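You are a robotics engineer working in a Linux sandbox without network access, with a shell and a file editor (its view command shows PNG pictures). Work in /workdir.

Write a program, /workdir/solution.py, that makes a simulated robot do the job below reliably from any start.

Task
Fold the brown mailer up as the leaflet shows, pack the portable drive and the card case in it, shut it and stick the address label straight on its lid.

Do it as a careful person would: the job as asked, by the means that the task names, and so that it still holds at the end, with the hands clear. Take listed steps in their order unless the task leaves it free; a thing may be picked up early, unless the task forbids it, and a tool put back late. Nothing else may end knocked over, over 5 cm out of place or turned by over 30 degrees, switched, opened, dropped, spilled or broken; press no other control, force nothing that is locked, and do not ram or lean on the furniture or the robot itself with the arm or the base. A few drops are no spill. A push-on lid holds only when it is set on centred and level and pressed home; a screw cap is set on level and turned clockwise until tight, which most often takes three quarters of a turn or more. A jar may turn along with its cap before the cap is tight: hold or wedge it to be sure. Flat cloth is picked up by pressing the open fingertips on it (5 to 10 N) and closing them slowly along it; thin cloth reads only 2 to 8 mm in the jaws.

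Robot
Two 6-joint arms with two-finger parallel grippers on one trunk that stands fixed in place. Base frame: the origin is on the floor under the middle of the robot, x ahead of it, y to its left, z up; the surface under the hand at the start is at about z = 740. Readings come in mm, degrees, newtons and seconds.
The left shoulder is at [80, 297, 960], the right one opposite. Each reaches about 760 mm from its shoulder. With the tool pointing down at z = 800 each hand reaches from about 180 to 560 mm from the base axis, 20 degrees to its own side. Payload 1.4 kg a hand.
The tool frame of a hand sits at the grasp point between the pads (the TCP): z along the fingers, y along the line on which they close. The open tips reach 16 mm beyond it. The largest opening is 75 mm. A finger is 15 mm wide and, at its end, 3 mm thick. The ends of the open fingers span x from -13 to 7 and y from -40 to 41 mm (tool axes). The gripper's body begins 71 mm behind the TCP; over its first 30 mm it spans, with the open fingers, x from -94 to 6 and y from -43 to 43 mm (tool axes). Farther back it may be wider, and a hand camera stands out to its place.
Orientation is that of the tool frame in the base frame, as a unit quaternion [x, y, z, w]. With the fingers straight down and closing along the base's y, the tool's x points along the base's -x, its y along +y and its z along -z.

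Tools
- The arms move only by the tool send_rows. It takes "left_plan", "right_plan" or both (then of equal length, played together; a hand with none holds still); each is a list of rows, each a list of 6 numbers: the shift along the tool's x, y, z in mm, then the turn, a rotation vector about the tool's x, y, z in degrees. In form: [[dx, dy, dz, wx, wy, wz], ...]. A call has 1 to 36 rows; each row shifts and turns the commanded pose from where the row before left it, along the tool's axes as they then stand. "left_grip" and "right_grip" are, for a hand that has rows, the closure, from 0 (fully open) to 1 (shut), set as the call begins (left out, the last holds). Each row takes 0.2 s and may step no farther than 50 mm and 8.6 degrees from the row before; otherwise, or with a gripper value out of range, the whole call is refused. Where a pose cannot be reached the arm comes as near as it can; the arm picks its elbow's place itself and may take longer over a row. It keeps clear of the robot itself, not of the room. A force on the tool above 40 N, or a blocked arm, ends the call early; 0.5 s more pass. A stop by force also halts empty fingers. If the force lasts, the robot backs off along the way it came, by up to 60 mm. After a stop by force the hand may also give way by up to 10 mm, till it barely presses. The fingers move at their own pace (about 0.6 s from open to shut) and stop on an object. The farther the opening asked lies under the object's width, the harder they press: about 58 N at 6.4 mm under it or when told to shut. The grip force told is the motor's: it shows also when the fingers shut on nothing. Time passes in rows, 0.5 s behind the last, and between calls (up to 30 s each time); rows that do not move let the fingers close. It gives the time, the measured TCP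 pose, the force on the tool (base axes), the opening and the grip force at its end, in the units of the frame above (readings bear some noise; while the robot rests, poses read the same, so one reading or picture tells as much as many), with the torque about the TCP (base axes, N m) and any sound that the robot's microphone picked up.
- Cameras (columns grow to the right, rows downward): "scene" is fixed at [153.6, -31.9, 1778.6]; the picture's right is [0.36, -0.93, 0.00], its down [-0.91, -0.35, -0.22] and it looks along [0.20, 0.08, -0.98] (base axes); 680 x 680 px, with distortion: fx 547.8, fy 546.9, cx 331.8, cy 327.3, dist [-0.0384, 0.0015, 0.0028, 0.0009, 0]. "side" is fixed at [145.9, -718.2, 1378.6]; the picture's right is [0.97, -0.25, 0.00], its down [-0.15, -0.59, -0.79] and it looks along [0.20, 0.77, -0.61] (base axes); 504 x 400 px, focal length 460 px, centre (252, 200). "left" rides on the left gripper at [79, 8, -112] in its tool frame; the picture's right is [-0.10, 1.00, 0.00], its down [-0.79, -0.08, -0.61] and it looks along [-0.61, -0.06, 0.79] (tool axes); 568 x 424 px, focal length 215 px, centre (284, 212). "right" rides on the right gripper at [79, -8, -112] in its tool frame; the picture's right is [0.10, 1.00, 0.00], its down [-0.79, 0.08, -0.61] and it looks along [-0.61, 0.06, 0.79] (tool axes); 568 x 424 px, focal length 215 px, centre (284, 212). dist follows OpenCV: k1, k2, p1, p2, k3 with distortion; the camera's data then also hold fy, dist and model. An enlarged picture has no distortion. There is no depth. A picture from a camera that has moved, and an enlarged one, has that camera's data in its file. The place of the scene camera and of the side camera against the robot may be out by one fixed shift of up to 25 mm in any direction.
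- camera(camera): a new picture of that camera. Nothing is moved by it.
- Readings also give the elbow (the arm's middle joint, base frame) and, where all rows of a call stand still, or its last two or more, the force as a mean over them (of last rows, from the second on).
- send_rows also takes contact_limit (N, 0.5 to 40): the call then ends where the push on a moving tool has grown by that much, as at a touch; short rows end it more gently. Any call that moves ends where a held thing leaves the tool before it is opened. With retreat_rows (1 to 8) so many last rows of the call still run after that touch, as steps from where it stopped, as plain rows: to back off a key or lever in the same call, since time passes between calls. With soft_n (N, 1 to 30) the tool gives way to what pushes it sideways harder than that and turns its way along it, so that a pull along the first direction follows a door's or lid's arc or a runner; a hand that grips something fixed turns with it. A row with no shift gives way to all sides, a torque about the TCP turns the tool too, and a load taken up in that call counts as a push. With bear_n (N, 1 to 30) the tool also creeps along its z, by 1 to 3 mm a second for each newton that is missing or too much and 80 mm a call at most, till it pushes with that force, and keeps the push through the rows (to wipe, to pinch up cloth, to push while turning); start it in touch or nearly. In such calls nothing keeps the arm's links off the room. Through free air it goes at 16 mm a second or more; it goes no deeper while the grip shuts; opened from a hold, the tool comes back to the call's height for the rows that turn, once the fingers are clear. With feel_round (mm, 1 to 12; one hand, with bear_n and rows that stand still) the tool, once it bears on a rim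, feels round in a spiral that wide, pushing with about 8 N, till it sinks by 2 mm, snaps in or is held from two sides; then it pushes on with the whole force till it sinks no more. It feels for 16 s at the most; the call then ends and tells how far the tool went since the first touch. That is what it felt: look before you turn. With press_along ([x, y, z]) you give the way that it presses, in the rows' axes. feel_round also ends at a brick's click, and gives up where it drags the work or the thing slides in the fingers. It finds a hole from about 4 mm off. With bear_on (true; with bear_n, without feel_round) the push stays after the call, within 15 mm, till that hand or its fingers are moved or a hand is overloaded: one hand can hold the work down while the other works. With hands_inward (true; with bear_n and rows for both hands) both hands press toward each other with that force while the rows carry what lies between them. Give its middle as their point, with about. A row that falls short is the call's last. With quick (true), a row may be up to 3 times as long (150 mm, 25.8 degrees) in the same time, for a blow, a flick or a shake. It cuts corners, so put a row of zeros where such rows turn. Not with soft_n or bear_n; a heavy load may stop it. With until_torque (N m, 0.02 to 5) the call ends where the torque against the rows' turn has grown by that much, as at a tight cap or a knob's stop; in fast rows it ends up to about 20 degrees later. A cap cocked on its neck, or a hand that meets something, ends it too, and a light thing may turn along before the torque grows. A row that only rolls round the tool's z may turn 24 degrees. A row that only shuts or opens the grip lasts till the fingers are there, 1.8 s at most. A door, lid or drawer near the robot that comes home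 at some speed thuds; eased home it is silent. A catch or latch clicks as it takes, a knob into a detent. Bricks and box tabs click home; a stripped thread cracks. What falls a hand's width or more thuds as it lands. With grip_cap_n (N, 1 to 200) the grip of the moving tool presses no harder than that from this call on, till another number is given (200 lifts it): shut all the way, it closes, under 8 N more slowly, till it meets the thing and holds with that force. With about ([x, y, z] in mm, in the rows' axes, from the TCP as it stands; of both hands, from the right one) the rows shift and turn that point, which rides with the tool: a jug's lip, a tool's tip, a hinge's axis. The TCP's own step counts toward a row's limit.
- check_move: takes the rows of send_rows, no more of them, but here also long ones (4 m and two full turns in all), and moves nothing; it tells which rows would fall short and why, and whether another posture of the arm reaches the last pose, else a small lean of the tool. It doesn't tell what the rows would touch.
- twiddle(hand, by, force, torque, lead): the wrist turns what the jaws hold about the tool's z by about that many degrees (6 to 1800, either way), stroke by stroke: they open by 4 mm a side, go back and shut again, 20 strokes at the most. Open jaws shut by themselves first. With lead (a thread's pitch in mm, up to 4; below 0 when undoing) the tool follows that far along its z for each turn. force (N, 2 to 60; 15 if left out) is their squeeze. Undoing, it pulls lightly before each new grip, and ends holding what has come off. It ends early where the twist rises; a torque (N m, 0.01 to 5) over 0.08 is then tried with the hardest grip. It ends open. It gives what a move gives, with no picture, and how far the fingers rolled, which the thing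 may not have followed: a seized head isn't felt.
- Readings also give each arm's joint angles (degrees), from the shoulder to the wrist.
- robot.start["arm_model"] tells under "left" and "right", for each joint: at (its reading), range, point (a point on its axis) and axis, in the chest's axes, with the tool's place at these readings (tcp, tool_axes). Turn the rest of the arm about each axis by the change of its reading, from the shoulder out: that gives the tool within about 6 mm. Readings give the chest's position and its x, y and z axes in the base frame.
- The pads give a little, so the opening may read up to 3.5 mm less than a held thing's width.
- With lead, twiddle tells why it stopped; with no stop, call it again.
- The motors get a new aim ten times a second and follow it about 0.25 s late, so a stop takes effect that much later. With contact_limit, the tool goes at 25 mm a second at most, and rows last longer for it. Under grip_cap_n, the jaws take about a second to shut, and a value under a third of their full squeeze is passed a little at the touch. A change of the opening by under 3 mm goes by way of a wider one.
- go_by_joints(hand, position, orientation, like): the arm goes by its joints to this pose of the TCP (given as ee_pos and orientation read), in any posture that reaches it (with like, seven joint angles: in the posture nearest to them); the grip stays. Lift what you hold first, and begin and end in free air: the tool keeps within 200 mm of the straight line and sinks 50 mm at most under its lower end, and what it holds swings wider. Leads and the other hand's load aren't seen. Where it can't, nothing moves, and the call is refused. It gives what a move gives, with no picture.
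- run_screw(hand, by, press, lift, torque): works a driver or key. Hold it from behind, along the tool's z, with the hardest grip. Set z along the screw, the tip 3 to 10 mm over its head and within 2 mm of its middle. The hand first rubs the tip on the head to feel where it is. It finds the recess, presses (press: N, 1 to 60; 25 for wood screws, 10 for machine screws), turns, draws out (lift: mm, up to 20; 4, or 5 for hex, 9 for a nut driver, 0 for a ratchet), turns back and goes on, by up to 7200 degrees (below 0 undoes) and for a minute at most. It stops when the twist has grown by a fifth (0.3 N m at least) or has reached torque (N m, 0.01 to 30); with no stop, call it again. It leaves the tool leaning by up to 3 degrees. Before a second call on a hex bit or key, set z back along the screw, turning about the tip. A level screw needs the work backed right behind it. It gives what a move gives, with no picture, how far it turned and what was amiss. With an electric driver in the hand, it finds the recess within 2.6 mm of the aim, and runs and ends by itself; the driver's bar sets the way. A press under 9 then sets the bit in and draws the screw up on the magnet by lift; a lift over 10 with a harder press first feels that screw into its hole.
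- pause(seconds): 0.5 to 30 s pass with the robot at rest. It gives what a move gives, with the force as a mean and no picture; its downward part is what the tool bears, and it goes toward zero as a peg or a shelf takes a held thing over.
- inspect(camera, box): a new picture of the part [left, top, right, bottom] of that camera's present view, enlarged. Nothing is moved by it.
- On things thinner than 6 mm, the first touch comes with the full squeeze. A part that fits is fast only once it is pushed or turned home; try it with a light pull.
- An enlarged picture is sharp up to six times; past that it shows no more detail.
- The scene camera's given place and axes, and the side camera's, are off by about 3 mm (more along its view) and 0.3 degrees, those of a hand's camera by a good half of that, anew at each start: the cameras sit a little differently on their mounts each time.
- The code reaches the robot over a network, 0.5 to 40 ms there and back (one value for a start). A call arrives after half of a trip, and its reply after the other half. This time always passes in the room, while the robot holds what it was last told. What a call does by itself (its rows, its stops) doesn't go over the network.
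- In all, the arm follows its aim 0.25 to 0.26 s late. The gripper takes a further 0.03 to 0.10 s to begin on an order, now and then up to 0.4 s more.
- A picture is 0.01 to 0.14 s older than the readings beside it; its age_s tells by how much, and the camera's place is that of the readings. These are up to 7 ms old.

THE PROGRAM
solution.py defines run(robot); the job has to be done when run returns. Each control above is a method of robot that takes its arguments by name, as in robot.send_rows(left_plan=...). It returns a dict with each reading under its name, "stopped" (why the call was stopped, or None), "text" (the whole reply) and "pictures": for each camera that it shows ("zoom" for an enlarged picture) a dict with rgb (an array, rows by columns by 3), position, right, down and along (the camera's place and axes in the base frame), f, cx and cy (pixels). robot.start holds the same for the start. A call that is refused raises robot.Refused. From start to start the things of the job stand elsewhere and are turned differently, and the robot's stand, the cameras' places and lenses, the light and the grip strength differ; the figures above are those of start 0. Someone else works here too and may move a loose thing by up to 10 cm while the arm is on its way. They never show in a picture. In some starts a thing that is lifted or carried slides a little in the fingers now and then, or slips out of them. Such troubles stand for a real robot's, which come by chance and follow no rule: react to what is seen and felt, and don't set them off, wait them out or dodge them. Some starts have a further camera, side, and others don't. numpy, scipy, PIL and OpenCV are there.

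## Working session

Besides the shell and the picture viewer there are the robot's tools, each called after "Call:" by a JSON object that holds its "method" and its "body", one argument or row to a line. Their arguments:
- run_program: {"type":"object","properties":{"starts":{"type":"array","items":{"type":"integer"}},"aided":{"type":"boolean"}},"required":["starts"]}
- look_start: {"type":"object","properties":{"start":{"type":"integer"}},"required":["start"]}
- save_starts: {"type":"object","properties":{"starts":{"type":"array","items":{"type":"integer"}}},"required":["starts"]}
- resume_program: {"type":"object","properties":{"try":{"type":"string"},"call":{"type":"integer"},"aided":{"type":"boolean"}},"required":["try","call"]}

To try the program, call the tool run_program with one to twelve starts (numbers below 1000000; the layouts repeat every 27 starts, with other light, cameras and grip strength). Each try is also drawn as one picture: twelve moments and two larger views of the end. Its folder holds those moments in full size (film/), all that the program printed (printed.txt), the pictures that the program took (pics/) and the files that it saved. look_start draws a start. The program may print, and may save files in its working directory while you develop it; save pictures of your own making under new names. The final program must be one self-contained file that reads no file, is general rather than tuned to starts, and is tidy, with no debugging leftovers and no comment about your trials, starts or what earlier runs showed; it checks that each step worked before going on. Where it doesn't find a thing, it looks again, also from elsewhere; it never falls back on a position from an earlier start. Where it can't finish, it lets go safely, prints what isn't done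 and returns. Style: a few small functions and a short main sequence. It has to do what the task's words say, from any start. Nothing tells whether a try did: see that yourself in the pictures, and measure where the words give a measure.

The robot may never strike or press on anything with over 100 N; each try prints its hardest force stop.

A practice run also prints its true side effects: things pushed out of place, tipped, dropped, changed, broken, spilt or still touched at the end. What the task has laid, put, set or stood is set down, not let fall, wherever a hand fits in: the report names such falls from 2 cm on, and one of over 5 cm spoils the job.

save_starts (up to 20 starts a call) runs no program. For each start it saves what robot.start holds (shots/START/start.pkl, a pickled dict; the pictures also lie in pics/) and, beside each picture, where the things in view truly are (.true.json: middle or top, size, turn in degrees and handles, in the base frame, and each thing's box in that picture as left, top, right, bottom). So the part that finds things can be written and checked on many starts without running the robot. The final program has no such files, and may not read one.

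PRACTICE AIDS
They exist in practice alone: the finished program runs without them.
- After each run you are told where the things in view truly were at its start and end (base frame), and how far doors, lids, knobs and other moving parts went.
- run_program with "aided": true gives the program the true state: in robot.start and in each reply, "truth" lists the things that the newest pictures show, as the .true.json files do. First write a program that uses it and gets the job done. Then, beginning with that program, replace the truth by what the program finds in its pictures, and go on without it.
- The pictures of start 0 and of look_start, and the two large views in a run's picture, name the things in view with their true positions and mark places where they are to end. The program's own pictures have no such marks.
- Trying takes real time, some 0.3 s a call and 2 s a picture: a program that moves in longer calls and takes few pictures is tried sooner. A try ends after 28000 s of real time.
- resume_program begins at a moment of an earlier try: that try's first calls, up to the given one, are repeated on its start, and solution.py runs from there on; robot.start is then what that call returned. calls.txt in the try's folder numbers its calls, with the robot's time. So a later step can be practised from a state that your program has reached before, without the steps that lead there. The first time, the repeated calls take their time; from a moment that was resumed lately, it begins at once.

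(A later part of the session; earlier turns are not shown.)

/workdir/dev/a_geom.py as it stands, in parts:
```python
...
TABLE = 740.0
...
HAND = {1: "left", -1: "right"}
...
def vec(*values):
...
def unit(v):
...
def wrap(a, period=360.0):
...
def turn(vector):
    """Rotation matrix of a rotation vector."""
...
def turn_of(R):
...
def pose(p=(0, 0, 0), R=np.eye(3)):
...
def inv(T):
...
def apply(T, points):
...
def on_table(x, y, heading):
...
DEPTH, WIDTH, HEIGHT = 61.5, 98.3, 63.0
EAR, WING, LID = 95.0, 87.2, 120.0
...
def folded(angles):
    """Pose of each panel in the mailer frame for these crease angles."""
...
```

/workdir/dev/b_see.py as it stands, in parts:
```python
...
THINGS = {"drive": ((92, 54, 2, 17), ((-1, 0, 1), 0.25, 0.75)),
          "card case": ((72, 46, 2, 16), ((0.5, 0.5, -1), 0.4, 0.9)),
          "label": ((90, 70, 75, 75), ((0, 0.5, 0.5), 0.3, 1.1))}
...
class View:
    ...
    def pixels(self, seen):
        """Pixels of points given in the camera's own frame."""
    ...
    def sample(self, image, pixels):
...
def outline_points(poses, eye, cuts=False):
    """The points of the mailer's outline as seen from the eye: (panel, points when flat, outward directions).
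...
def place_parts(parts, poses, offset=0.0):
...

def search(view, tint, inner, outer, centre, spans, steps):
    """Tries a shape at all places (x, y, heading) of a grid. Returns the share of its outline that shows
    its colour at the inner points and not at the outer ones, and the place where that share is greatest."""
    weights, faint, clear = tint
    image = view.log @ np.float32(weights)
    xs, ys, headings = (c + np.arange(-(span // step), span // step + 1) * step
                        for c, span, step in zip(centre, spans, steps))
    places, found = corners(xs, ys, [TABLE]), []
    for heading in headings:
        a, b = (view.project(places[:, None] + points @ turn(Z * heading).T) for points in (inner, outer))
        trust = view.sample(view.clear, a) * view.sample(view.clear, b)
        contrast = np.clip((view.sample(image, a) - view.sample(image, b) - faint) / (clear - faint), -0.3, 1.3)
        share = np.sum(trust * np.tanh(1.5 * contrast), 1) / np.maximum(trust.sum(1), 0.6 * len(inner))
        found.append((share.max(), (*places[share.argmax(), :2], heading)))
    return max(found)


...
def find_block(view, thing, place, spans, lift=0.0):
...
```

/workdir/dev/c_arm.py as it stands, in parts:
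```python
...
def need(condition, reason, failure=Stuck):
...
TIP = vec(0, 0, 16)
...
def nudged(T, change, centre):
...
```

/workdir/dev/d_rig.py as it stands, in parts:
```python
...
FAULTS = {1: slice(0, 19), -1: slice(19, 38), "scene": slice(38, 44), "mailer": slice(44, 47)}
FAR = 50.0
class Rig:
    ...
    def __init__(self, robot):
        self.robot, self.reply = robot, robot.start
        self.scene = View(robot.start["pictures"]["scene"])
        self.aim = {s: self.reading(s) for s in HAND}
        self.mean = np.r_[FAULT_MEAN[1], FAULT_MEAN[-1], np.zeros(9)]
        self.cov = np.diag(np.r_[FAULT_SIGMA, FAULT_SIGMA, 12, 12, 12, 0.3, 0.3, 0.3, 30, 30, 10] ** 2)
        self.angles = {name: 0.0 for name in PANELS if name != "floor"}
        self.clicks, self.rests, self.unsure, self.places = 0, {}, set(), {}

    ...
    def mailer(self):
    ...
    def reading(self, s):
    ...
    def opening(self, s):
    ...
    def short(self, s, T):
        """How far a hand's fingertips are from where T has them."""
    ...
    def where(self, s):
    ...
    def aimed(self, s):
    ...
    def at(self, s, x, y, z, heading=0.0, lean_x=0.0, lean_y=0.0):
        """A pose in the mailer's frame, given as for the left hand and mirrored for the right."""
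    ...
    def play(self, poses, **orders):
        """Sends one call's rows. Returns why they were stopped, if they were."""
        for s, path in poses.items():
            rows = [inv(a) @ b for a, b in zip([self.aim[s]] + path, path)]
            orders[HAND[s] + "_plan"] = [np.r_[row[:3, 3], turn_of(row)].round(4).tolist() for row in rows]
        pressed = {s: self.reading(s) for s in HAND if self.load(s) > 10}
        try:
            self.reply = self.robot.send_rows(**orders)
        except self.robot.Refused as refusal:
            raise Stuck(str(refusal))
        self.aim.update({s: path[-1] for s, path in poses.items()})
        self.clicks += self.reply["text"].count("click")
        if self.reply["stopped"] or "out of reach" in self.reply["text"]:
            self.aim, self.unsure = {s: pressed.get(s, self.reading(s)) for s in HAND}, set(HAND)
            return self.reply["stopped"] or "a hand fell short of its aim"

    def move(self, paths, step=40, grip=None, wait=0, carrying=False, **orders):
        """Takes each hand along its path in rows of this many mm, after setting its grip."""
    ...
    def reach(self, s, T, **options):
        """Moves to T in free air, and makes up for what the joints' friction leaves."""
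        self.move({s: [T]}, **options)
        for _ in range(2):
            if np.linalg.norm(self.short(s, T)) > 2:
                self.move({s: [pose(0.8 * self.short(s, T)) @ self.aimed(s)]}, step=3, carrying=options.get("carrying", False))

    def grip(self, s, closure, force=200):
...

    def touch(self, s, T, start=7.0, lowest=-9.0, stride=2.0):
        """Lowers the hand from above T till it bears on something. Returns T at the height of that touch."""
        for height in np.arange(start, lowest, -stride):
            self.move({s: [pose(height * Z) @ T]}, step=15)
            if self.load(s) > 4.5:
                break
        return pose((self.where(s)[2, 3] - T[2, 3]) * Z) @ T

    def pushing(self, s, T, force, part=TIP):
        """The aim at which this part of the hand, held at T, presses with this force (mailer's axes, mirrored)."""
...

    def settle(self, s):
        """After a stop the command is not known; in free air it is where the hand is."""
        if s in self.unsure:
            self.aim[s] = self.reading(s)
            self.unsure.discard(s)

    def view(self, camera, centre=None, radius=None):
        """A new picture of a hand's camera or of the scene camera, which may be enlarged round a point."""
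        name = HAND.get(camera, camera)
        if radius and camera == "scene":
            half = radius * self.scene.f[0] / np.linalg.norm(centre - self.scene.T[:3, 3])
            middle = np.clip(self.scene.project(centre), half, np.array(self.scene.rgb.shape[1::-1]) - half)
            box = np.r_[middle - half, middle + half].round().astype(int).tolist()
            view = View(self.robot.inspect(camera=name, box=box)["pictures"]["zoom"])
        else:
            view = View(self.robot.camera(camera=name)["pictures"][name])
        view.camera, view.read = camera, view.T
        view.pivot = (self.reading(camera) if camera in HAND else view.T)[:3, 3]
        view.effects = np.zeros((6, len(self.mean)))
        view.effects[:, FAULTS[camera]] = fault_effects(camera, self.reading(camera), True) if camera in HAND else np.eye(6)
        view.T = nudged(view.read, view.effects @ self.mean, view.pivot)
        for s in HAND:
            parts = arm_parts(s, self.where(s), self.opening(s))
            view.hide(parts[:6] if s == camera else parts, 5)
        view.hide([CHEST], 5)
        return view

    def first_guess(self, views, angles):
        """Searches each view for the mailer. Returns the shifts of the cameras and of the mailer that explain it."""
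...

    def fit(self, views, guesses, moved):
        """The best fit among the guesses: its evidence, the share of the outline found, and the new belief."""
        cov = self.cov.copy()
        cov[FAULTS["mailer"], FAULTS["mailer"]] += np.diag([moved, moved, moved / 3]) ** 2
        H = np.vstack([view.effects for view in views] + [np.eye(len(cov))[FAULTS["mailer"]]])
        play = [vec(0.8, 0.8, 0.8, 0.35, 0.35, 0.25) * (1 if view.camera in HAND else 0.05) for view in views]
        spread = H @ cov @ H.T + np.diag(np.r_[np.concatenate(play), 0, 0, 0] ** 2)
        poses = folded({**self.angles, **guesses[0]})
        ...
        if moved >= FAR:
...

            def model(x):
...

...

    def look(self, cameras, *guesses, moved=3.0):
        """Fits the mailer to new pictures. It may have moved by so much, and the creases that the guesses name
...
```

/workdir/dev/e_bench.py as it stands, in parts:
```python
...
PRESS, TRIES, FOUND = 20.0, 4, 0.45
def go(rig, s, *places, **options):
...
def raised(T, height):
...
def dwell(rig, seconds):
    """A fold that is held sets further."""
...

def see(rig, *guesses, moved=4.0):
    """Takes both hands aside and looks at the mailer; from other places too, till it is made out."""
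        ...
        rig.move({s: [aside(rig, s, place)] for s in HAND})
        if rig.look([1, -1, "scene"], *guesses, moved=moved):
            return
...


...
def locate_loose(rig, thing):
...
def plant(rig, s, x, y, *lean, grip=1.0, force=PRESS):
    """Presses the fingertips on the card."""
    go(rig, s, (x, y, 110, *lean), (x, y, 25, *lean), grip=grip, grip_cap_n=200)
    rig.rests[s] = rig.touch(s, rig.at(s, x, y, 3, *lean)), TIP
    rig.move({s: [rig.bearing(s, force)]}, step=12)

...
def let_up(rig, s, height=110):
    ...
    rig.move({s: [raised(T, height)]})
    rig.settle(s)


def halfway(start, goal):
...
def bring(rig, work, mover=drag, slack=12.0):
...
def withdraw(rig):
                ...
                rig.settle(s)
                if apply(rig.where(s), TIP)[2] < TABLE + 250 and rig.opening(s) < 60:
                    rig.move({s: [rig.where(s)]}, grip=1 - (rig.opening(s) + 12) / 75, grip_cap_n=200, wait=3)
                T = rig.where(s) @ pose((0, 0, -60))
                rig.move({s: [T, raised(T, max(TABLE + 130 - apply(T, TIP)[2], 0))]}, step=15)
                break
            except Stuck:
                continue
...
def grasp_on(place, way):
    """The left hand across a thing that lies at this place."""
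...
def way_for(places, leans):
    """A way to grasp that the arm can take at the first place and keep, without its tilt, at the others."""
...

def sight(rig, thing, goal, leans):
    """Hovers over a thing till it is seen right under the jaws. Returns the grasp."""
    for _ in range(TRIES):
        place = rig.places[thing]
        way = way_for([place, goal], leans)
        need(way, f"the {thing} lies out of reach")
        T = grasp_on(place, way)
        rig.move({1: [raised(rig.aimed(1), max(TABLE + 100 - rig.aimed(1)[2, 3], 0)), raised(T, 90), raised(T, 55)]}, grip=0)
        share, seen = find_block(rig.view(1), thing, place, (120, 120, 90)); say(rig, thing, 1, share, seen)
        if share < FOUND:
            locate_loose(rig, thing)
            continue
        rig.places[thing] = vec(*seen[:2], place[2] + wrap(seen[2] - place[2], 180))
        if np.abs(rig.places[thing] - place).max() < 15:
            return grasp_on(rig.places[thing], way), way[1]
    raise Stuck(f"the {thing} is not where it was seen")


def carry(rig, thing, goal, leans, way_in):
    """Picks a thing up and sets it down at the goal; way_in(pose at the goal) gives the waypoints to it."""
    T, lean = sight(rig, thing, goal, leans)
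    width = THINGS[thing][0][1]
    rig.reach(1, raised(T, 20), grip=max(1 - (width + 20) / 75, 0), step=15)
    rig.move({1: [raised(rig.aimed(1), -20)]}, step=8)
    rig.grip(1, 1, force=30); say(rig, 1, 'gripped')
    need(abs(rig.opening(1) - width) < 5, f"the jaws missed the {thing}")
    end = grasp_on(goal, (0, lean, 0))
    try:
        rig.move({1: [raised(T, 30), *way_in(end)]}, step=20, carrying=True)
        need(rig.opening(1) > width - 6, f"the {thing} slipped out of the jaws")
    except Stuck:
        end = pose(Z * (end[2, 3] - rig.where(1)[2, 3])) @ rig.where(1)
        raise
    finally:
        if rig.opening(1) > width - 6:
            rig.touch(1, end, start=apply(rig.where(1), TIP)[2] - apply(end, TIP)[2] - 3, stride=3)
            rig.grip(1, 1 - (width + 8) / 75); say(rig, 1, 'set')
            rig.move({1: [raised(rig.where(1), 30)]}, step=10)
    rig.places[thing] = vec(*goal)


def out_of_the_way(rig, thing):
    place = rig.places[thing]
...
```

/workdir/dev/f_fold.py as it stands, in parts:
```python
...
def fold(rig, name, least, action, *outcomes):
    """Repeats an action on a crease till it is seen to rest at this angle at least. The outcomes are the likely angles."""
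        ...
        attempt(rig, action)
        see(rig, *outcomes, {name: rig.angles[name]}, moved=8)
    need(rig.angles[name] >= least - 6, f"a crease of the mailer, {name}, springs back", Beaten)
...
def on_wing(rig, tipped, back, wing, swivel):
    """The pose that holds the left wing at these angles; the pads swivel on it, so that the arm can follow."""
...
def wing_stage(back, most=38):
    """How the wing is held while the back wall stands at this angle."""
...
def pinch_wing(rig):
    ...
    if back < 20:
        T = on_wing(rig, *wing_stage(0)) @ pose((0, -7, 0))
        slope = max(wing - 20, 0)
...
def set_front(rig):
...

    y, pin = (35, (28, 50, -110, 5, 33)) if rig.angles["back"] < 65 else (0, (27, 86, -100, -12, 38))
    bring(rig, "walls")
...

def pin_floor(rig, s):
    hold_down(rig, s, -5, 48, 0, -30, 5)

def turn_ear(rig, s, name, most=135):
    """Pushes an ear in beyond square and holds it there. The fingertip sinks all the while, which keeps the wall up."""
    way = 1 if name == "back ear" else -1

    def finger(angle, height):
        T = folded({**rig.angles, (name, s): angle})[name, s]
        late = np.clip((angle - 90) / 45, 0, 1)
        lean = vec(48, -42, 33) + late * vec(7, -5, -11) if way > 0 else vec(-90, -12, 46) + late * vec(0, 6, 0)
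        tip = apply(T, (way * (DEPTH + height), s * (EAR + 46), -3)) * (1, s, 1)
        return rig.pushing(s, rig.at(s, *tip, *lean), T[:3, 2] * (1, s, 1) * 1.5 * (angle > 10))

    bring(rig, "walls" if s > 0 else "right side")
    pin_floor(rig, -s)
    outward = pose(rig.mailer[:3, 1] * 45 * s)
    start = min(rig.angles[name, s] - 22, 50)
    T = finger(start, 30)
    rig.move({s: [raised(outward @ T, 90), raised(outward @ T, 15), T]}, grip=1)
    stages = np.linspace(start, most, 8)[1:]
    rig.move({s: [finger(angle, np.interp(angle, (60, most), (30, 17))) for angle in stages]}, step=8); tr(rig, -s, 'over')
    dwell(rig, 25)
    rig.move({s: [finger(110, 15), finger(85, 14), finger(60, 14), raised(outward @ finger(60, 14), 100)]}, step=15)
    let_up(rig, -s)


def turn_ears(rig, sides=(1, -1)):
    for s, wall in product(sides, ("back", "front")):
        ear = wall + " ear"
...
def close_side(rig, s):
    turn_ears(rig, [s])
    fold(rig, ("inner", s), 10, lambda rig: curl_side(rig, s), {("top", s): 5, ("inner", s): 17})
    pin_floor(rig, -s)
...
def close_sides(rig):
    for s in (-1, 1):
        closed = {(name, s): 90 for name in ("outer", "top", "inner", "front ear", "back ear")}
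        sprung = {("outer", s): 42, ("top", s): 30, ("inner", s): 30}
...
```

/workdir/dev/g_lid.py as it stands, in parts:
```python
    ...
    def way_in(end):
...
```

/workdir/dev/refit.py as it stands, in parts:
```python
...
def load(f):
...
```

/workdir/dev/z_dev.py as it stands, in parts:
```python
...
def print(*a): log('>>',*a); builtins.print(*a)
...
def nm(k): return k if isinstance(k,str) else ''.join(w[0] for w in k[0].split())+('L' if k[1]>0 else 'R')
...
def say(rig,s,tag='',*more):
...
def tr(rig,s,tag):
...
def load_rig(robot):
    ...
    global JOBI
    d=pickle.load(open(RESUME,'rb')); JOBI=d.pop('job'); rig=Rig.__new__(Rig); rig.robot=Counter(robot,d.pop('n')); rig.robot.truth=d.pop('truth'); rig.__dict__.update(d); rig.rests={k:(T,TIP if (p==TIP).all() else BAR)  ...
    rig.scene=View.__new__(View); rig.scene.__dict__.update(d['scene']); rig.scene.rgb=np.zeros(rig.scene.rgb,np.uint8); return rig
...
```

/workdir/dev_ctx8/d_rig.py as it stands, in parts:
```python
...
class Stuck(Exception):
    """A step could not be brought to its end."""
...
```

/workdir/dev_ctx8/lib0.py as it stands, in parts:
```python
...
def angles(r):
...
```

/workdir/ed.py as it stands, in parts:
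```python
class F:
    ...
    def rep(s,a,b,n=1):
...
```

View /workdir/m.png

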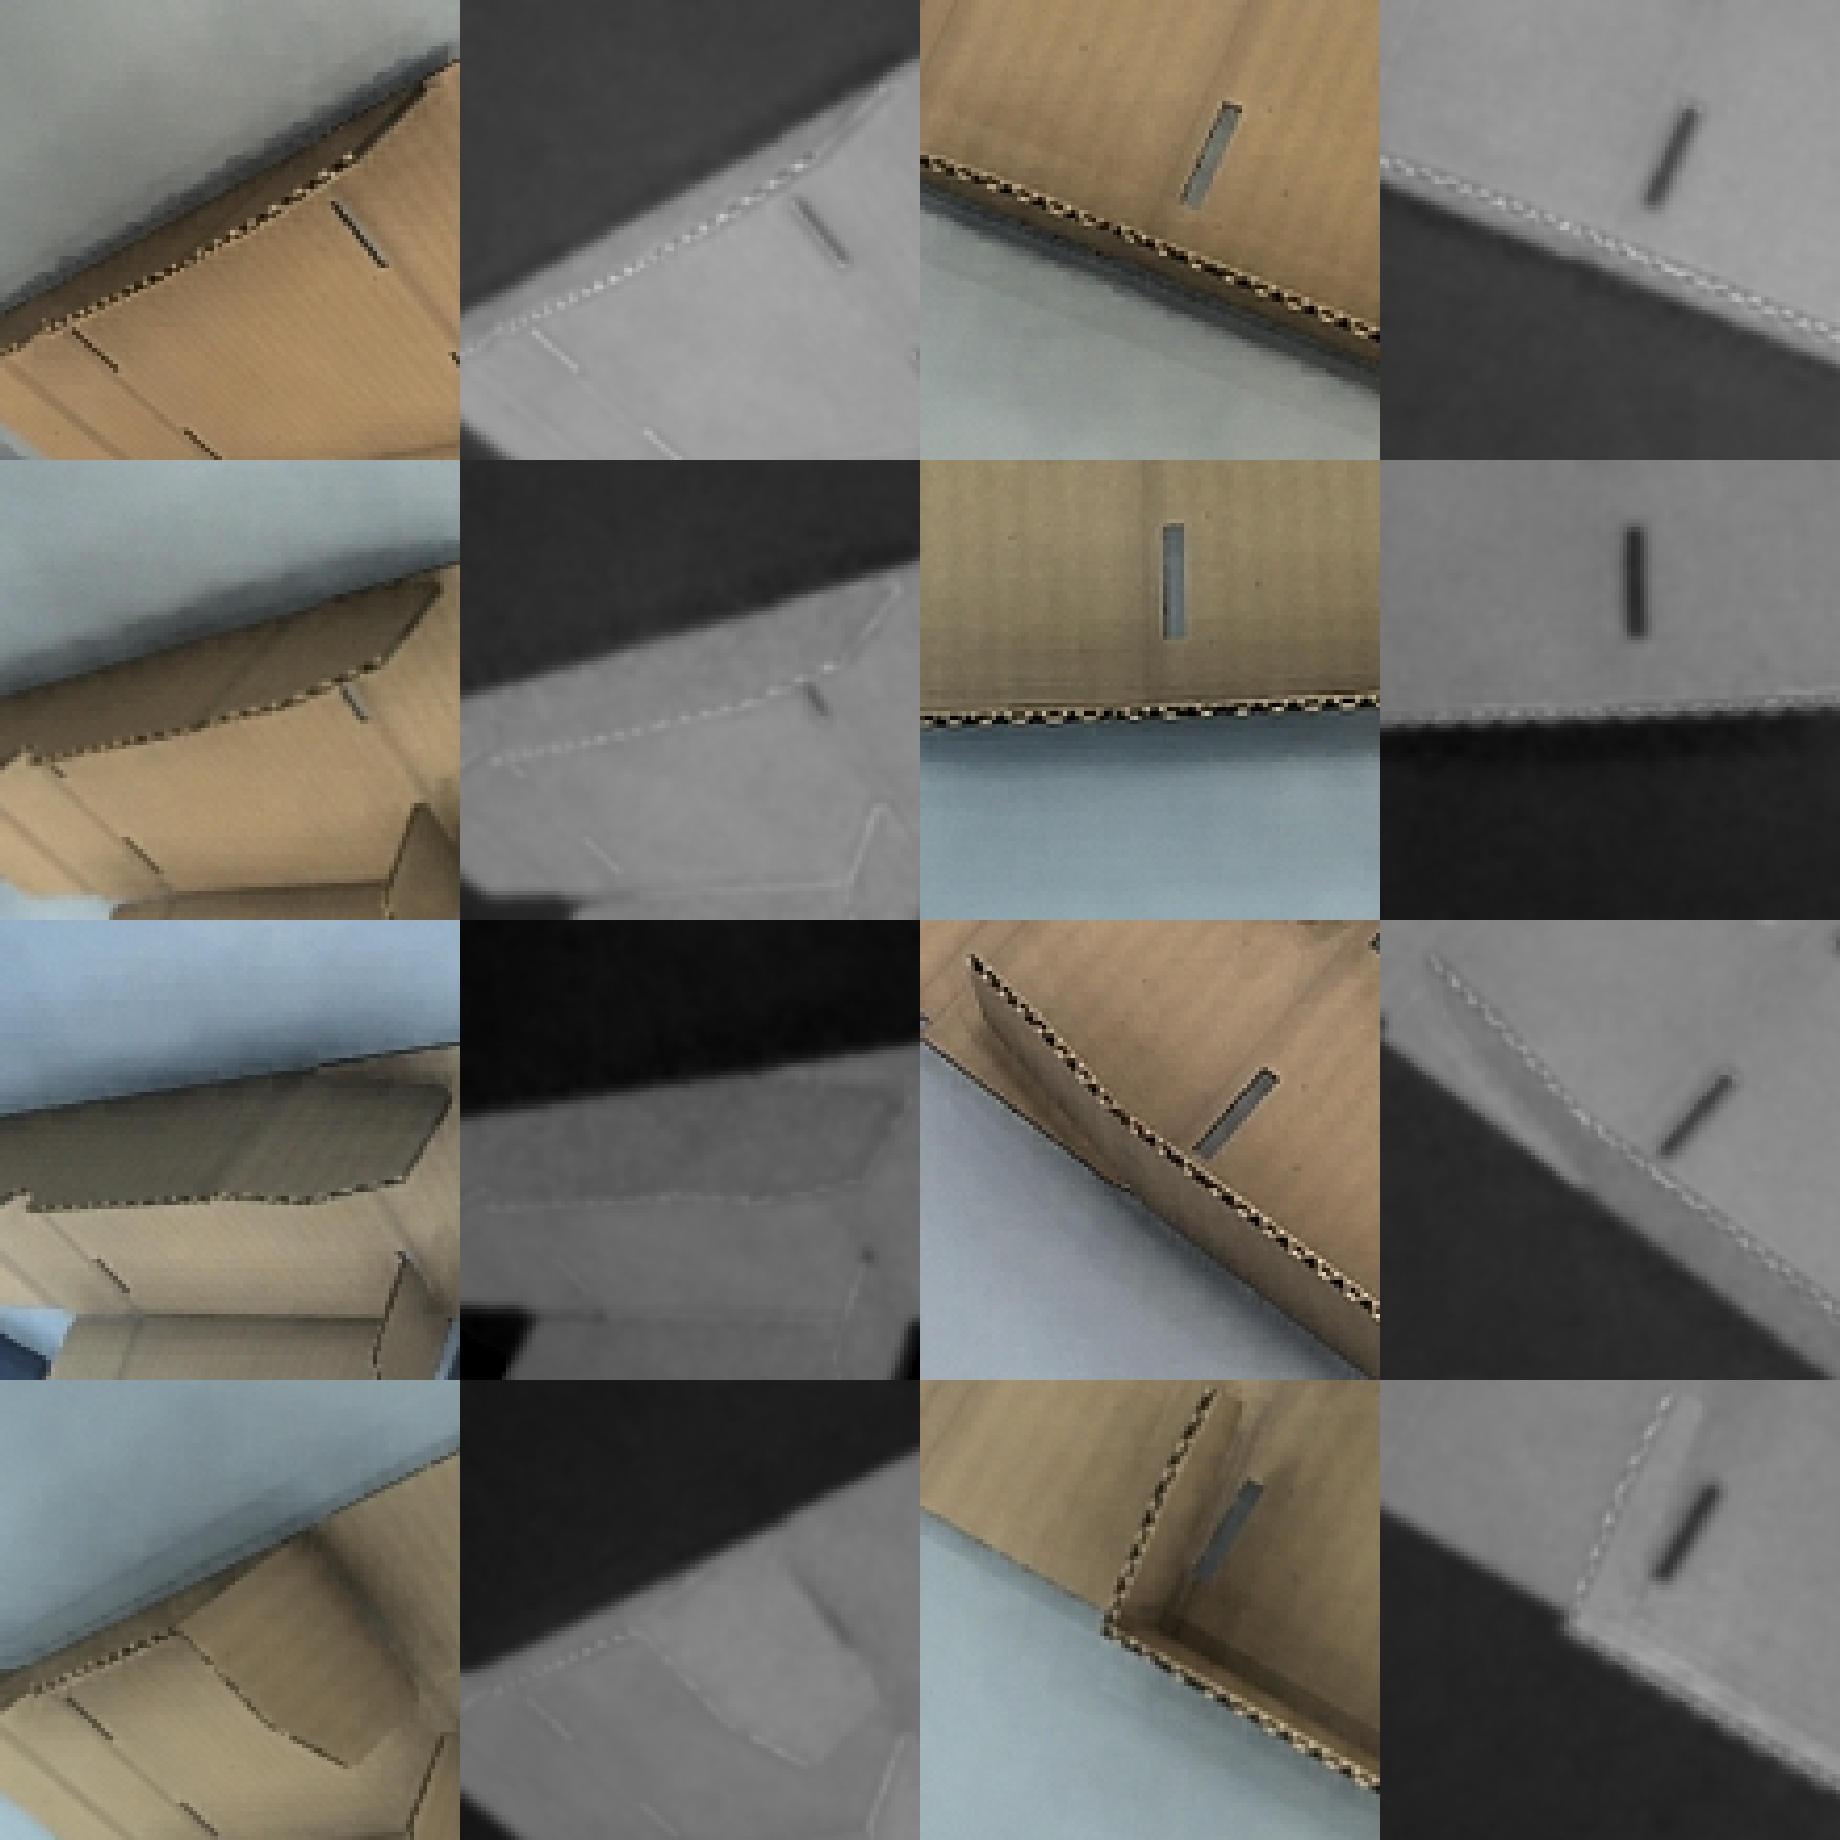

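```bash
cd /workdir; cat > dev/evalsee.py <<'E'
"""evalsee.py half variant: refits the saved three-camera looks; earlier wrong beliefs are replaced by the truth"""
__name__='x'; exec(open('/workdir/dev/refit.py').read())
cv2.setNumThreads(1)
var=sys.argv[1]; runs=sys.argv[2].split(',') if len(sys.argv)>2 else ['079']
if os.path.exists('/workdir/dev/variants.py'): exec(open('/workdir/dev/variants.py').read())
errs={}; shares=[]; bad=[]; t=time.time()
for f in sorted(sum([glob.glob('/workdir/runs/%s_start*/look*.pkl'%r) for r in runs],[])):
    d=pickle.load(open(f,'rb'))
    if len(d['views'])<3 or not d['a'] or not any(d['a'][0]): continue
    if os.environ.get('ONLY') and os.environ['ONLY'] not in str(d['a']): continue
    d,rig,views=load(f); guesses=[dict(g) for g in d['a']]
    if any(k[0]=='inner' and v==17 for k,v in guesses[0].items()): guesses[0]={k:18 for k in guesses[0] if k[0]=='inner'}
    if len(guesses[0])==5 and 'lid' not in guesses[0]: guesses[0].update({k:{'top':81,'inner':99}[k[0]] for k in guesses[0] if k[0] in ('top','inner')})
    named={k for g in guesses for k in g}
    rig.angles.update({k:a for k,a in d['ta'].items() if k not in named})
    rig.look([v.camera for v in views],*guesses,**d['kw']); shares.append(rig.share)
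    e={k:rig.angles[k]-a for k,a in d['ta'].items() if k in named}
    for k,v in e.items(): errs.setdefault(k if isinstance(k,str) else k[0],[]).append(v)
    b=['%s=%.0f(%.0f)'%(nm(k),d['ta'][k],rig.angles[k]) for k,v in e.items() if abs(v)>float(os.environ.get('TOL',3.5))]
    if b: bad.append('%s/%s %s'%(f.split('/')[-2][9:],f[-8:-4],' '.join(b)))
print(var,'n',len(shares),'share %.3f min %.2f'%(np.mean(shares),np.min(shares)),'%.0fs'%(time.time()-t),'|',' '.join('%s %.1f/%.1f'%(k,np.median(v),np.percentile(np.abs(v),90)) for k,v in errs.items())); print('   ','; '.join(bad))
E
cat > dev/variants.py <<'E'
if var.startswith('min'):
    THR=float(var[3:])
    def find_cuts(view, at, normal, span):
        steps = np.arange(-span - 3, span + 3.01, 0.5)
        line = at[:, None] + steps[:, None] * normal[:, None]
        along = normal[:, None, ::-1] * (1, -1)
        profile = np.min([view.sample(view.light, line + side * along) for side in np.linspace(-3,3,7)], 0)
        dip = np.minimum(profile[:, :-12], profile[:, 12:]) - profile[:, 6:-6]
        best = np.argmax(dip * (1 - 0.3 * np.abs(steps[6:-6]) / span), 1)
        visible = view.sample(view.clear, line).min(1) > 0.99
        return steps[6:-6][best], visible & (dip[np.arange(len(at)), best] > THR), visible
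if var.startswith('rough'):
    K,THR=map(float,var[5:].split('_'))
    def find_cuts(view, at, normal, span):
        steps = np.arange(-span - 3, span + 3.01, 0.5)
        line = at[:, None] + steps[:, None] * normal[:, None]
        along = normal[:, None, ::-1] * (1, -1)
        light = np.array([view.sample(view.light, line + side * along) for side in np.linspace(-3.5,3.5,8)])
        profile, rough = light.mean(0), np.abs(np.diff(light,2,axis=0)).mean(0)
        dip = np.maximum(np.minimum(profile[:, :-12], profile[:, 12:]) - profile[:, 6:-6],0) + K*(rough[:,6:-6]-np.maximum(rough[:,:-12],rough[:,12:]))
        best = np.argmax(dip * (1 - 0.3 * np.abs(steps[6:-6]) / span), 1)
        visible = view.sample(view.clear, line).min(1) > 0.99
        return steps[6:-6][best], visible & (dip[np.arange(len(at)), best] > THR), visible
E
export OMP_NUM_THREADS=1 OPENBLAS_NUM_THREADS=1
(python3 dev/evalsee.py base; python3 dev/evalsee.py rough3_0.1) > /tmp/a.txt 2>&1 & (python3 dev/evalsee.py min0.12; python3 dev/evalsee.py rough6_0.12) > /tmp/b.txt 2>&1; wait; cat /tmp/a.txt /tmp/b.txt
```

```text
base n 89 share 0.893 min 0.81 183s | wing -0.0/7.1 front ear 0.7/65.5 inner -0.9/4.2 top -0.1/10.7 outer 0.3/1.4 back ear -0.0/0.5
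    0/0456 feR=-13(-9) feL=-13(-8); 0/0477 feR=-13(-9) feL=-13(-8); 0/0498 feL=-13(-8) feR=-13(-9); 10/0626 tR=80(69); 10/0810 tL=85(74) feL=90(84) iL=95(99); 10/0989 wR=102(91) wL=99(92); 10/1010 wL=99(92) wR=102(91); 12/0474 feL=1(82); 12/0721 tR=81(75) feR=90(103) iR=98(102); 12/0931 iL=19(15) feL=1(82); 12/1043 iL=20(15) feL=1(81); 14/0448 feL=17(81); 14/0632 feR=90(80); 14/0843 iL=18(14) tL=1(5) feL=17(79); 14/0955 iL=19(15) feL=13(78); 9/0426 feL=12(84); 9/0532 feR=16(-1); 9/0619 feR=18(83); 9/0769 feR=19(81)
rough3_0.1 n 89 share 0.948 min 0.89 186s | wing -0.4/7.3 front ear 0.4/66.5 inner -0.9/4.4 top -0.1/10.7 outer 0.4/1.4 back ear 0.0/0.3
    10/0626 tR=80(69); 10/0810 tL=85(74) feL=90(85) iL=95(99); 10/0989 wR=102(91) wL=99(91); 10/1010 wL=99(92) wR=102(91); 12/0474 feL=1(84); 12/0721 tR=81(75) feR=90(102) iR=98(102); 12/0931 iL=19(14) feL=1(106); 12/1043 iL=20(15) feL=1(106); 14/0448 feL=17(81); 14/0632 feR=90(86); 14/0843 iL=18(14) tL=1(5) feL=17(79); 14/0955 iL=19(15) feL=13(78); 9/0426 feL=12(81); 9/0532 feR=16(82); 9/0619 feR=18(84); 9/0769 feR=19(84)
min0.12 n 89 share 0.933 min 0.82 178s | wing -0.0/8.6 front ear 0.5/64.7 inner -0.9/4.3 top -1.6/10.6 outer 0.3/1.4 back ear -0.1/0.4
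    10/0626 tR=80(69); 10/0810 tL=85(74) feL=90(85) iL=95(99); 10/0989 wR=102(91) wL=99(92); 10/1010 wL=99(92) wR=102(91); 12/0721 tR=81(75) feR=90(102) iR=98(102); 12/0931 iL=19(15) feL=1(82); 12/1043 iL=20(15) feL=1(82); 14/0448 feL=17(81); 14/0632 tR=80(71) feR=90(82); 14/0843 iL=18(14) tL=1(5) feL=17(80); 14/0955 feL=13(78); 7/0367 wL=25(36); 9/0426 feL=12(81); 9/0532 feR=16(-2); 9/0619 feR=18(82); 9/0769 feR=19(84)
rough6_0.12 n 89 share 0.951 min 0.89 188s | wing -0.1/7.3 front ear 0.4/66.1 inner -1.0/4.3 top -0.1/10.8 outer 0.3/1.5 back ear 0.1/0.3
    10/0626 tR=80(69); 10/0810 tL=85(74) iL=95(99); 10/0989 wR=102(91) wL=99(92); 10/1010 wL=99(92) wR=102(91); 12/0474 feL=1(99); 12/0721 tR=81(75) feR=90(102) iR=98(102); 12/0931 iL=19(14) feL=1(102); 12/1043 iL=20(15) feL=1(82); 14/0448 feL=17(81); 14/0632 feR=90(86); 14/0843 iL=18(14) tL=1(5) feL=17(79); 14/0955 iL=19(15) feL=13(79); 9/0426 feL=12(81); 9/0619 feR=18(84); 9/0769 feR=19(26)
```

```bash
cd /workdir; cat > t.py <<'E'
__name__='x'; exec(open('dev/refit.py').read()); var='rough6_0.12'; exec(open('dev/variants.py').read())
_fo=fit_outline
def fit_outline(views,model,prior,spans,start):
    r=_fo(views,model,prior,spans,start); places,poses=model(r[0]); print('found',r[2],'missed',r[3],'dang',{nm(k):round(a) for k,a in zip(rig.angles,r[0][-len(rig.angles):]) if abs(a)>2})
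    for i,view in enumerate(views):
        for finder in (find_edges,find_cuts):
            o=[]
            for part in outline_points(poses,inv(places[i])[:3,3],finder is find_cuts):
                if part[0][0]!='front ear' and part[0]!='front': continue
                at,beside=(view.pixels(apply(places[i],place_parts([part],poses,out))) for out in (0,1)); sh,good,vis=finder(view,at,unit(beside-at),2)
                o.append('%s %d/%d'%(nm(part[0]),(good&(abs(sh)<1.2)).sum(),vis.sum()))
            print('   ',view.camera,finder.__name__,o)
    return r
for f in ('079_start12/look0474','079_start14/look0448','079_start9/look0426'):
    d,rig,views=load(f'runs/{f}.pkl'); print(f,d['a'],d['kw'])
    rig.look([v.camera for v in views],*d['a'],**d['kw'])
E
python3 t.py
```

```text
079_start12/look0474 ({('front ear', 1): 82, 'front': np.float64(80.76050762157215)}, {('front ear', 1): np.float64(-1.2728736082760304)}) {'moved': 8}
found 804 missed 80 dang {'front': 4, 'feL': 11}
    1 find_edges ['front 39/39', 'feR 5/5']
    1 find_cuts ['front 5/6', 'feL 1/3']
    -1 find_edges ['front 14/19', 'feL 7/16', 'feR 18/18']
    -1 find_cuts ['front 2/2', 'feR 18/18']
    scene find_edges ['front 34/34', 'feR 11/11']
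    scene find_cuts ['front 34/34', 'feL 0/11', 'feR 11/11']
found 814 missed 97 dang {'front': 4, 'feL': -15}
    1 find_edges ['front 39/39', 'feL 3/7', 'feR 5/5']
    1 find_cuts ['front 5/6', 'feL 3/18']
    -1 find_edges ['front 15/22', 'feL 2/11', 'feR 18/18']
    -1 find_cuts ['front 2/2', 'feR 18/18']
    scene find_edges ['front 34/34', 'feL 1/3', 'feR 11/11']
    scene find_cuts ['front 34/34', 'feL 1/11', 'feR 11/11']
079_start14/look0448 ({('front ear', 1): 82, 'front': np.float64(86.91731752597735)}, {('front ear', 1): np.float64(-12.80110973495754)}) {'moved': 8}
found 867 missed 49 dang {}
    1 find_edges ['front 39/39', 'feR 22/22']
    1 find_cuts ['front 3/4']
    -1 find_edges ['front 9/9', 'feL 7/16', 'feR 21/21']
    -1 find_cuts ['front 2/2', 'feR 18/18']
    scene find_edges ['front 38/38', 'feR 10/10']
    scene find_cuts ['front 34/34', 'feL 0/11', 'feR 11/11']
found 855 missed 119 dang {'feL': -14}
    1 find_edges ['front 39/39', 'feL 1/1', 'feR 22/22']
    1 find_cuts ['front 3/4', 'feL 2/18']
    -1 find_edges ['front 7/11', 'feL 1/22', 'feR 21/21']
    -1 find_cuts ['front 2/2', 'feR 18/18']
    scene find_edges ['front 38/38', 'feL 0/16', 'feR 10/10']
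    scene find_cuts ['front 34/34', 'feL 0/11', 'feR 11/11']
079_start9/look0426 ({('front ear', 1): 82, 'front': np.float64(86.91179660197255)}, {('front ear', 1): np.float64(-13.00578705995942)}) {'moved': 8}
found 883 missed 47 dang {'back': -2}
    1 find_edges ['front 39/39', 'feR 24/24']
    1 find_cuts ['front 2/2']
    -1 find_edges ['front 9/9', 'feL 4/12', 'feR 23/23']
    -1 find_cuts ['front 1/2', 'feR 18/18']
    scene find_edges ['front 38/38', 'feR 11/11']
    scene find_cuts ['front 34/34', 'feL 1/11', 'feR 11/11']
found 875 missed 119 dang {'back': -2, 'feL': -18}
    1 find_edges ['front 39/39', 'feL 0/2', 'feR 24/24']
    1 find_cuts ['front 2/2', 'feL 0/18']
    -1 find_edges ['front 8/15', 'feL 1/23', 'feR 23/23']
    -1 find_cuts ['front 1/2', 'feR 18/18']
    scene find_edges ['front 38/38', 'feL 0/16', 'feR 11/11']
    scene find_cuts ['front 34/34', 'feL 1/11', 'feR 11/11']
```

```bash
cd /workdir; cat ed.py; cp -r dev dev_ctx12; cat > t.py <<'E'
from ed import F
b=F('b_see')
b.span('def find_cuts(','def search(','''def find_cuts(view, at, normal, span):
    """Along each normal: how far off a cut edge lies, as a dark line or the zigzag of its flutes, and whether there is one."""
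    steps = np.arange(-span - 3, span + 3.01, 0.5)
    line = at[:, None] + steps[:, None] * normal[:, None]
    along = normal[:, None, ::-1] * (1, -1)
    light = np.array([view.sample(view.light, line + side * along) for side in np.arange(-3.5, 4)])
    dark, rough = (profile[:, 6:-6] - np.maximum(profile[:, :-12], profile[:, 12:])
                   for profile in (-light.mean(0), np.abs(np.diff(light, 2, axis=0)).mean(0)))
    ridge = np.maximum(dark, 0) + 6 * rough
    best = np.argmax(ridge * (1 - 0.3 * np.abs(steps[6:-6]) / span), 1)
    visible = view.sample(view.clear, line).min(1) > 0.99
    return steps[6:-6][best], visible & (ridge[np.arange(len(at)), best] > 0.12), visible


def match_outline(views, places, poses, span):
    """Seeks the mailer's edges within this many pixels of where they should be; places are its poses in the cameras.
    Returns the matches and how many points were sought."""
    matches, sought = [], 0
    for (i, view), finder in product(enumerate(views), (find_edges, find_cuts)):
        parts = outline_points(poses, inv(places[i])[:3, 3], finder is find_cuts)
        if parts:
            at, beside = (view.pixels(apply(places[i], place_parts(parts, poses, out))) for out in (0, 1))
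            normal = unit(beside - at)
            shift, good, visible = finder(view, at, normal, span)
            matches.append((i, parts, good, normal, np.sum(at * normal, 1) + shift))
            sought += visible.sum()
    return matches, max(sought, 20)


def evidence_of(found, sought):
    return found - 1.5 * (sought - found)


def rough_evidence(views, places, poses):
    matches, sought = match_outline(views, places, poses, 3)
    return evidence_of(sum(match[2].sum() for match in matches), sought)


def fit_outline(views, model, prior, spans, start):
    """Fits model(x) -> (the mailer's pose in each camera, its panels' poses) to the outline; x has mean 0 and this prior.
    Returns the evidence for the fit, the share of the outline that was found, x and its covariance."""
    x, firmness = np.array(start, float), np.linalg.inv(prior)
    for span in spans:
        matches, sought = match_outline(views, *model(x), span)

        def misses(y):
            places, poses = model(y)
            return np.concatenate([(np.sum(views[i].pixels(apply(places[i], place_parts(parts, poses))) * normal, 1) - aim)[good]
                                   for i, parts, good, normal, aim in matches] + [[]])

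        miss = misses(x)
        J = np.stack([(misses(x + 0.1 * d) - miss) / 0.1 for d in np.eye(len(x))], 1)
        step = np.zeros(len(x))
        for scale in (span / 2, span / 3, span / 4, span / 4):
            weight = 0.5 / (1 + ((miss + J @ step) / scale) ** 2) ** 2
            information = J.T @ (weight[:, None] * J) + firmness
            step = -np.linalg.solve(information, J.T @ (weight * miss) + firmness @ x)
        x = x + step
    found = np.sum(np.abs(miss + J @ step) < 1.2)
    return evidence_of(found, sought), found / sought, x, np.linalg.inv(information)


''')
d=F('d_rig')
d.span('    def fit(self, views','ZZZZ','') if False else None
src=open('dev/d_rig.py').read(); i=src.index('    def fit(self, views')
src=src[:i]+'''    def fit(self, views, guesses, moved, crease):
        """The best fit among the guesses, and among all angles of this crease if one is named:
        its evidence, the share of the outline found, and the new belief."""
        cov = self.cov.copy()
        cov[FAULTS["mailer"], FAULTS["mailer"]] += np.diag([moved, moved, moved / 3]) ** 2
        H = np.vstack([view.effects for view in views] + [np.eye(len(cov))[FAULTS["mailer"]]])
        play = [vec(0.8, 0.8, 0.8, 0.35, 0.35, 0.25) * (1 if view.camera in HAND else 0.05) for view in views]
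        spread = H @ cov @ H.T + np.diag(np.r_[np.concatenate(play), 0, 0, 0] ** 2)
        poses = folded({**self.angles, **guesses[0]})
        bent = [12 if any(name in guess for guess in guesses) else 3 if poses[name][2, 2] < 0.97 else 1 for name in self.angles]
        prior, gain = block_diag(spread, np.diag(bent) ** 2), cov @ H.T @ np.linalg.inv(spread)
        expected, n = H @ self.mean, len(H)

        def placed(x):
            z = expected + x[:n]
            return [inv(nudged(v.read, z[6 * i:6 * i + 6], v.pivot)) @ on_table(*z[-3:]) for i, v in enumerate(views)]

        def refined(angles, start, spans):
            def bent_by(x):
                return {name: angles[name] + change for name, change in zip(self.angles, x[n:])}

            fit = fit_outline(views, lambda x: (placed(x), folded(bent_by(x))), prior, spans, np.r_[start, [0] * len(bent)])
            return *fit, bent_by(fit[2])

        start = self.first_guess(views, {**self.angles, **guesses[0]}) if moved >= FAR else np.zeros(n)
        fits = [refined({**self.angles, **guess}, start, (20, 12, 7, 4, 2.5, 2)) for guess in guesses]
        if crease:
            *_, x, _, angles = max(fits, key=lambda fit: fit[0])
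            trials = [{**angles, crease: angle} for angle in range(-25, 116, 5)]
            fits.append(refined(max(trials, key=lambda trial: rough_evidence(views, placed(x), folded(trial))), x[:n], (5, 3, 2)))
        evidence, share, x, left, angles = max(fits, key=lambda fit: fit[0])
        return evidence, share, self.mean + gain @ x[:n], cov - gain @ (spread - left[:n, :n]) @ gain.T, angles

    def look(self, cameras, *guesses, moved=3.0, crease=None):
        """Fits the mailer to new pictures. It may have moved by so much, and the creases that the guesses name
        may be far off their last angles. Tells whether it was found."""
        centre = apply(self.mailer, (np.interp(self.angles["back"], (0, 90), (90, 20)), 0, 40))
        views = [self.view(camera, centre, 320) for camera in cameras]
        evidence, share, *belief = self.fit(views, guesses or [{}], moved, crease)
        if share < 0.8 and moved < FAR:
            far = self.fit(views, guesses or [{}], FAR, crease)
            share, *belief = far[1:] if far[0] > evidence + 40 else (share, *belief)
        if share > 0.5:
            self.mean, self.cov, self.angles = belief
        self.views, self.share = views, share
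        return share > 0.5
'''
open('dev/d_rig.py','w').write(src)
d=F('d_rig')
d.rep('self.clicks, self.rests, self.unsure, self.places = 0, {}, set(), {}','self.clicks, self.rests, self.places = 0, {}, {}')
d.rep('self.aim, self.unsure = {s: pressed.get(s, self.reading(s)) for s in HAND}, set(HAND)','self.aim = {s: pressed.get(s, self.reading(s)) for s in HAND}')
d.span('    def settle(self, s):','    def view(self','''    def settle(self, *hands):
        """The record of a command drifts in contact and is lost at a stop; in free air the command is about where the hand is."""
        for s in hands:
            off = inv(self.aim[s]) @ self.reading(s)
            self.aim[s] = self.aim[s] @ pose(0.7 * off[:3, 3], turn(0.7 * turn_of(off)))

''')
d.rep('''stride=2.0):
        """Lowers''','''stride=2.0, **options):
        """Lowers''')
d.rep('self.move({s: [pose(height * Z) @ T]}, step=15)','self.move({s: [pose(height * Z) @ T]}, step=15, **options)')
e=F('e_bench')
e.rep('def see(rig, *guesses, moved=4.0):','def see(rig, *guesses, moved=4.0, crease=None):')
e.rep('''        if rig.look([1, -1, "scene"], *guesses, moved=moved):''','''        rig.settle(*HAND)
        if rig.look([1, -1, "scene"], *guesses, moved=moved, crease=crease):''')
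e.rep('''grip=grip, grip_cap_n=200)
    rig.rests[s] = rig.touch(s, rig.at(s, x, y, 3, *lean)), TIP''','''grip=grip, grip_cap_n=200)
    rig.rests[s] = rig.touch(s, rig.at(s, x, y, 3, *lean)), TIP''')
e.rep('''            try:
                rig.settle(s)
                if apply''','''            try:
                if apply''')
e.rep(''', 0))]}, step=15)
                break''',''', 0))]}, step=15)
                rig.settle(s)
                break''')
e.span('def sight(','def out_of_the_way','''def sight(rig, thing, goal, leans):
    """Hovers over a thing till it is seen twice in the same place. Returns the grasp and its lean."""
    for looks in range(2 * TRIES):
        place = rig.places[thing]
        way = way_for([place, goal], leans)
        need(way, f"the {thing} lies out of reach")
        T = grasp_on(place, way)
        over = [raised(rig.aimed(1), max(TABLE + 100 - rig.aimed(1)[2, 3], 0)), raised(T, 90)]
        rig.move({1: over * bool(np.linalg.norm(rig.short(1, T)[:2]) > 20) + [raised(T, 55 - 10 * (looks % 2))]}, grip=0)
        rig.settle(1)
        share, seen = find_block(rig.view(1), thing, place, (120, 120, 90)); say(rig, thing, 1, share, seen)
        if share < FOUND:
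            locate_loose(rig, thing)
            continue
        rig.places[thing] = vec(*seen[:2], place[2] + wrap(seen[2] - place[2], 180))
        if looks and np.abs(rig.places[thing] - place).max() < 5:
            return grasp_on(rig.places[thing], way), way[1]
    raise Stuck(f"the {thing} is not where it was seen")


def set_down(rig, thing, end):
    """Lowers a held thing till it stands, and lets it go."""
    rig.touch(1, end, start=apply(rig.where(1), TIP)[2] - apply(end, TIP)[2] - 3, stride=3, carrying=True)
    rig.grip(1, 1 - (THINGS[thing][0][1] + 8) / 75); say(rig, 1, 'set')
    rig.move({1: [raised(rig.where(1), 30)]}, step=10)


def carry(rig, thing, goal, leans, way_in):
    """Picks a thing up and sets it down at the goal; way_in(pose at the goal) gives the waypoints to it."""
    T, lean = sight(rig, thing, goal, leans)
    width = THINGS[thing][0][1]
    rig.reach(1, raised(T, 20), grip=max(1 - (width + 20) / 75, 0), step=15)
    rig.move({1: [raised(rig.aimed(1), -20)]}, step=8)
    need(rig.short(1, T)[2] > -5, f"a finger came down on the {thing}")
    rig.grip(1, 1, force=30); say(rig, 1, 'gripped')
    need(abs(rig.opening(1) - width) < 5, f"the jaws missed the {thing}")
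    end = grasp_on(goal, (0, lean, 0))
    try:
        rig.move({1: [raised(T, 30), *way_in(end)]}, step=20, carrying=True)
    except Stuck:
        if rig.opening(1) > width - 6 and "left the tool" not in rig.reply["text"]:
            set_down(rig, thing, raised(rig.where(1), end[2, 3] - rig.where(1)[2, 3]))
        raise
    rig.places[thing] = vec(*goal)
    need(rig.opening(1) > width - 6, f"the {thing} slipped out of the jaws")
    set_down(rig, thing, end)


''')
f=F('f_fold')
f.rep('see(rig, *outcomes, {name: rig.angles[name]}, moved=8)','see(rig, *outcomes, {name: rig.angles[name]}, moved=8, crease=name)')
f.rep('T = on_wing(rig, *wing_stage(0)) @ pose((0, -7, 0))','T = raised(on_wing(rig, *wing_stage(0)) @ pose((0, -7, 0)), 3)')
f.rep('(0, (27, 86, -100, -12, 38))','(-20, (27, 86, -100, -12, 38))')
f.span('    for _ in range(2):\n        fold(rig, "front", 82','def pin_floor','''    for least in (82, 78):
        fold(rig, "front", least, set_front, {"front": 86, ("front ear", 1): -5, ("front ear", -1): -5})
        fold(rig, "back", least - 2, set_back, {"back": 84, "lid": 2, ("wing", 1): 3})


''')
f.span('def turn_ear(','def turn_ears','''def turn_ear(rig, s, name, most=135):
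    """Pushes an ear in beyond square and holds it there. The fingertip keeps low, or the wall would lean in and dig the ear
    into the side flap; in the end it sinks, which keeps the wall up."""
    way = 1 if name == "back ear" else -1

    def finger(angle, height=13):
        T = folded({**rig.angles, (name, s): angle})[name, s]
        late = np.clip((angle - 90) / 45, 0, 1)
        lean = vec(48, -42, 33) + late * vec(7, -5, -11) if way > 0 else vec(-90, -12, 46) + late * vec(0, 6, 0)
        tip = apply(T, (way * (DEPTH + height), s * (EAR + 46), -3)) * (1, s, 1)
        return rig.pushing(s, rig.at(s, *tip, *lean), T[:3, 2] * (1, s, 1) * 1.5 * (angle > 10))

    bring(rig, "walls" if s > 0 else "right side")
    pin_floor(rig, -s)
    outward = pose(rig.mailer[:3, 1] * 45 * s)
    start = min(rig.angles[name, s] - 22, 50)
    T = finger(start, 15)
    rig.move({s: [raised(outward @ T, 105), raised(outward @ T, 25), T]}, grip=1)
    stages = np.linspace(start, most, 8)[1:]
    rig.move({s: [finger(angle, np.interp(angle, (0, 55, 70, most), (15, 21, 21, 13))) for angle in stages]}, step=8); tr(rig, -s, 'over')
    dwell(rig, 25)
    rig.move({s: [finger(110), finger(85), finger(60), raised(outward @ finger(60), 100)]}, step=15)
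    let_up(rig, -s)


''')
f.rep('{("top", s): 5, ("inner", s): 17}','{("inner", s): 18}')
f.rep('''        closed = {(name, s): 90 for name in ("outer", "top", "inner", "front ear", "back ear")}''','''        closed = {("outer", s): 90, ("top", s): 81, ("inner", s): 99, ("front ear", s): 90, ("back ear", s): 90}''')
z=F('z_dev')
z.rep("rig.__dict__.update(d); rig.rests","rig.__dict__.update(d); rig.rests")
E
python3 t.py; rm dev/variants.py
sed -i "s/rig.look(\[v.camera for v in views\],\*guesses,\*\*d\['kw'\])/d['kw'].setdefault('crease',list(guesses[-1])[0] if len(guesses[-1])==1 else None); rig.look([v.camera for v in views],*guesses,**d['kw'])/" dev/evalsee.py
export OMP_NUM_THREADS=1 OPENBLAS_NUM_THREADS=1
python3 dev/evalsee.py new 079 > /tmp/a.txt 2>&1 & python3 dev/evalsee.py new 078 > /tmp/b.txt 2>&1; wait; cat /tmp/a.txt /tmp/b.txt
```

```text
class F:
    def __init__(s,n): s.p='/workdir/dev/'+n+'.py'; s.s=open(s.p).read()
    def rep(s,a,b,n=1):
        assert a in s.s,a
        assert n==0 or s.s.count(a)==n,(s.s.count(a),a)
        s.s=s.s.replace(a,b); open(s.p,'w').write(s.s); return s
    def span(s,a,b,new):
        i=s.s.index(a); j=s.s.index(b,i+1) if b else len(s.s); s.s=s.s[:i]+new+s.s[j:]; open(s.p,'w').write(s.s); return s
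new n 89 share 0.954 min 0.90 486s | wing -0.3/7.5 front ear 0.2/8.6 inner -1.0/4.3 top -0.3/11.6 outer 0.3/1.4 back ear 0.0/0.3
    10/0626 tR=80(70) iR=99(104); 10/0810 tL=85(74) iL=95(99); 10/0989 wR=102(90) wL=99(91); 10/1010 wL=99(92) wR=102(91); 12/0721 tR=81(68) feR=90(103) iR=98(102); 12/0931 iL=19(15) feL=1(108); 12/1043 iL=20(15) feL=1(82); 14/0632 feR=90(86); 14/0843 feL=17(77); 14/0955 iL=19(15) feL=13(79)
new n 60 share 0.923 min 0.36 379s | wing 0.1/2.7 front -0.9/1.0 front ear -0.2/0.8 back ear 0.2/0.2
    0/0250 wL=14(18)
```

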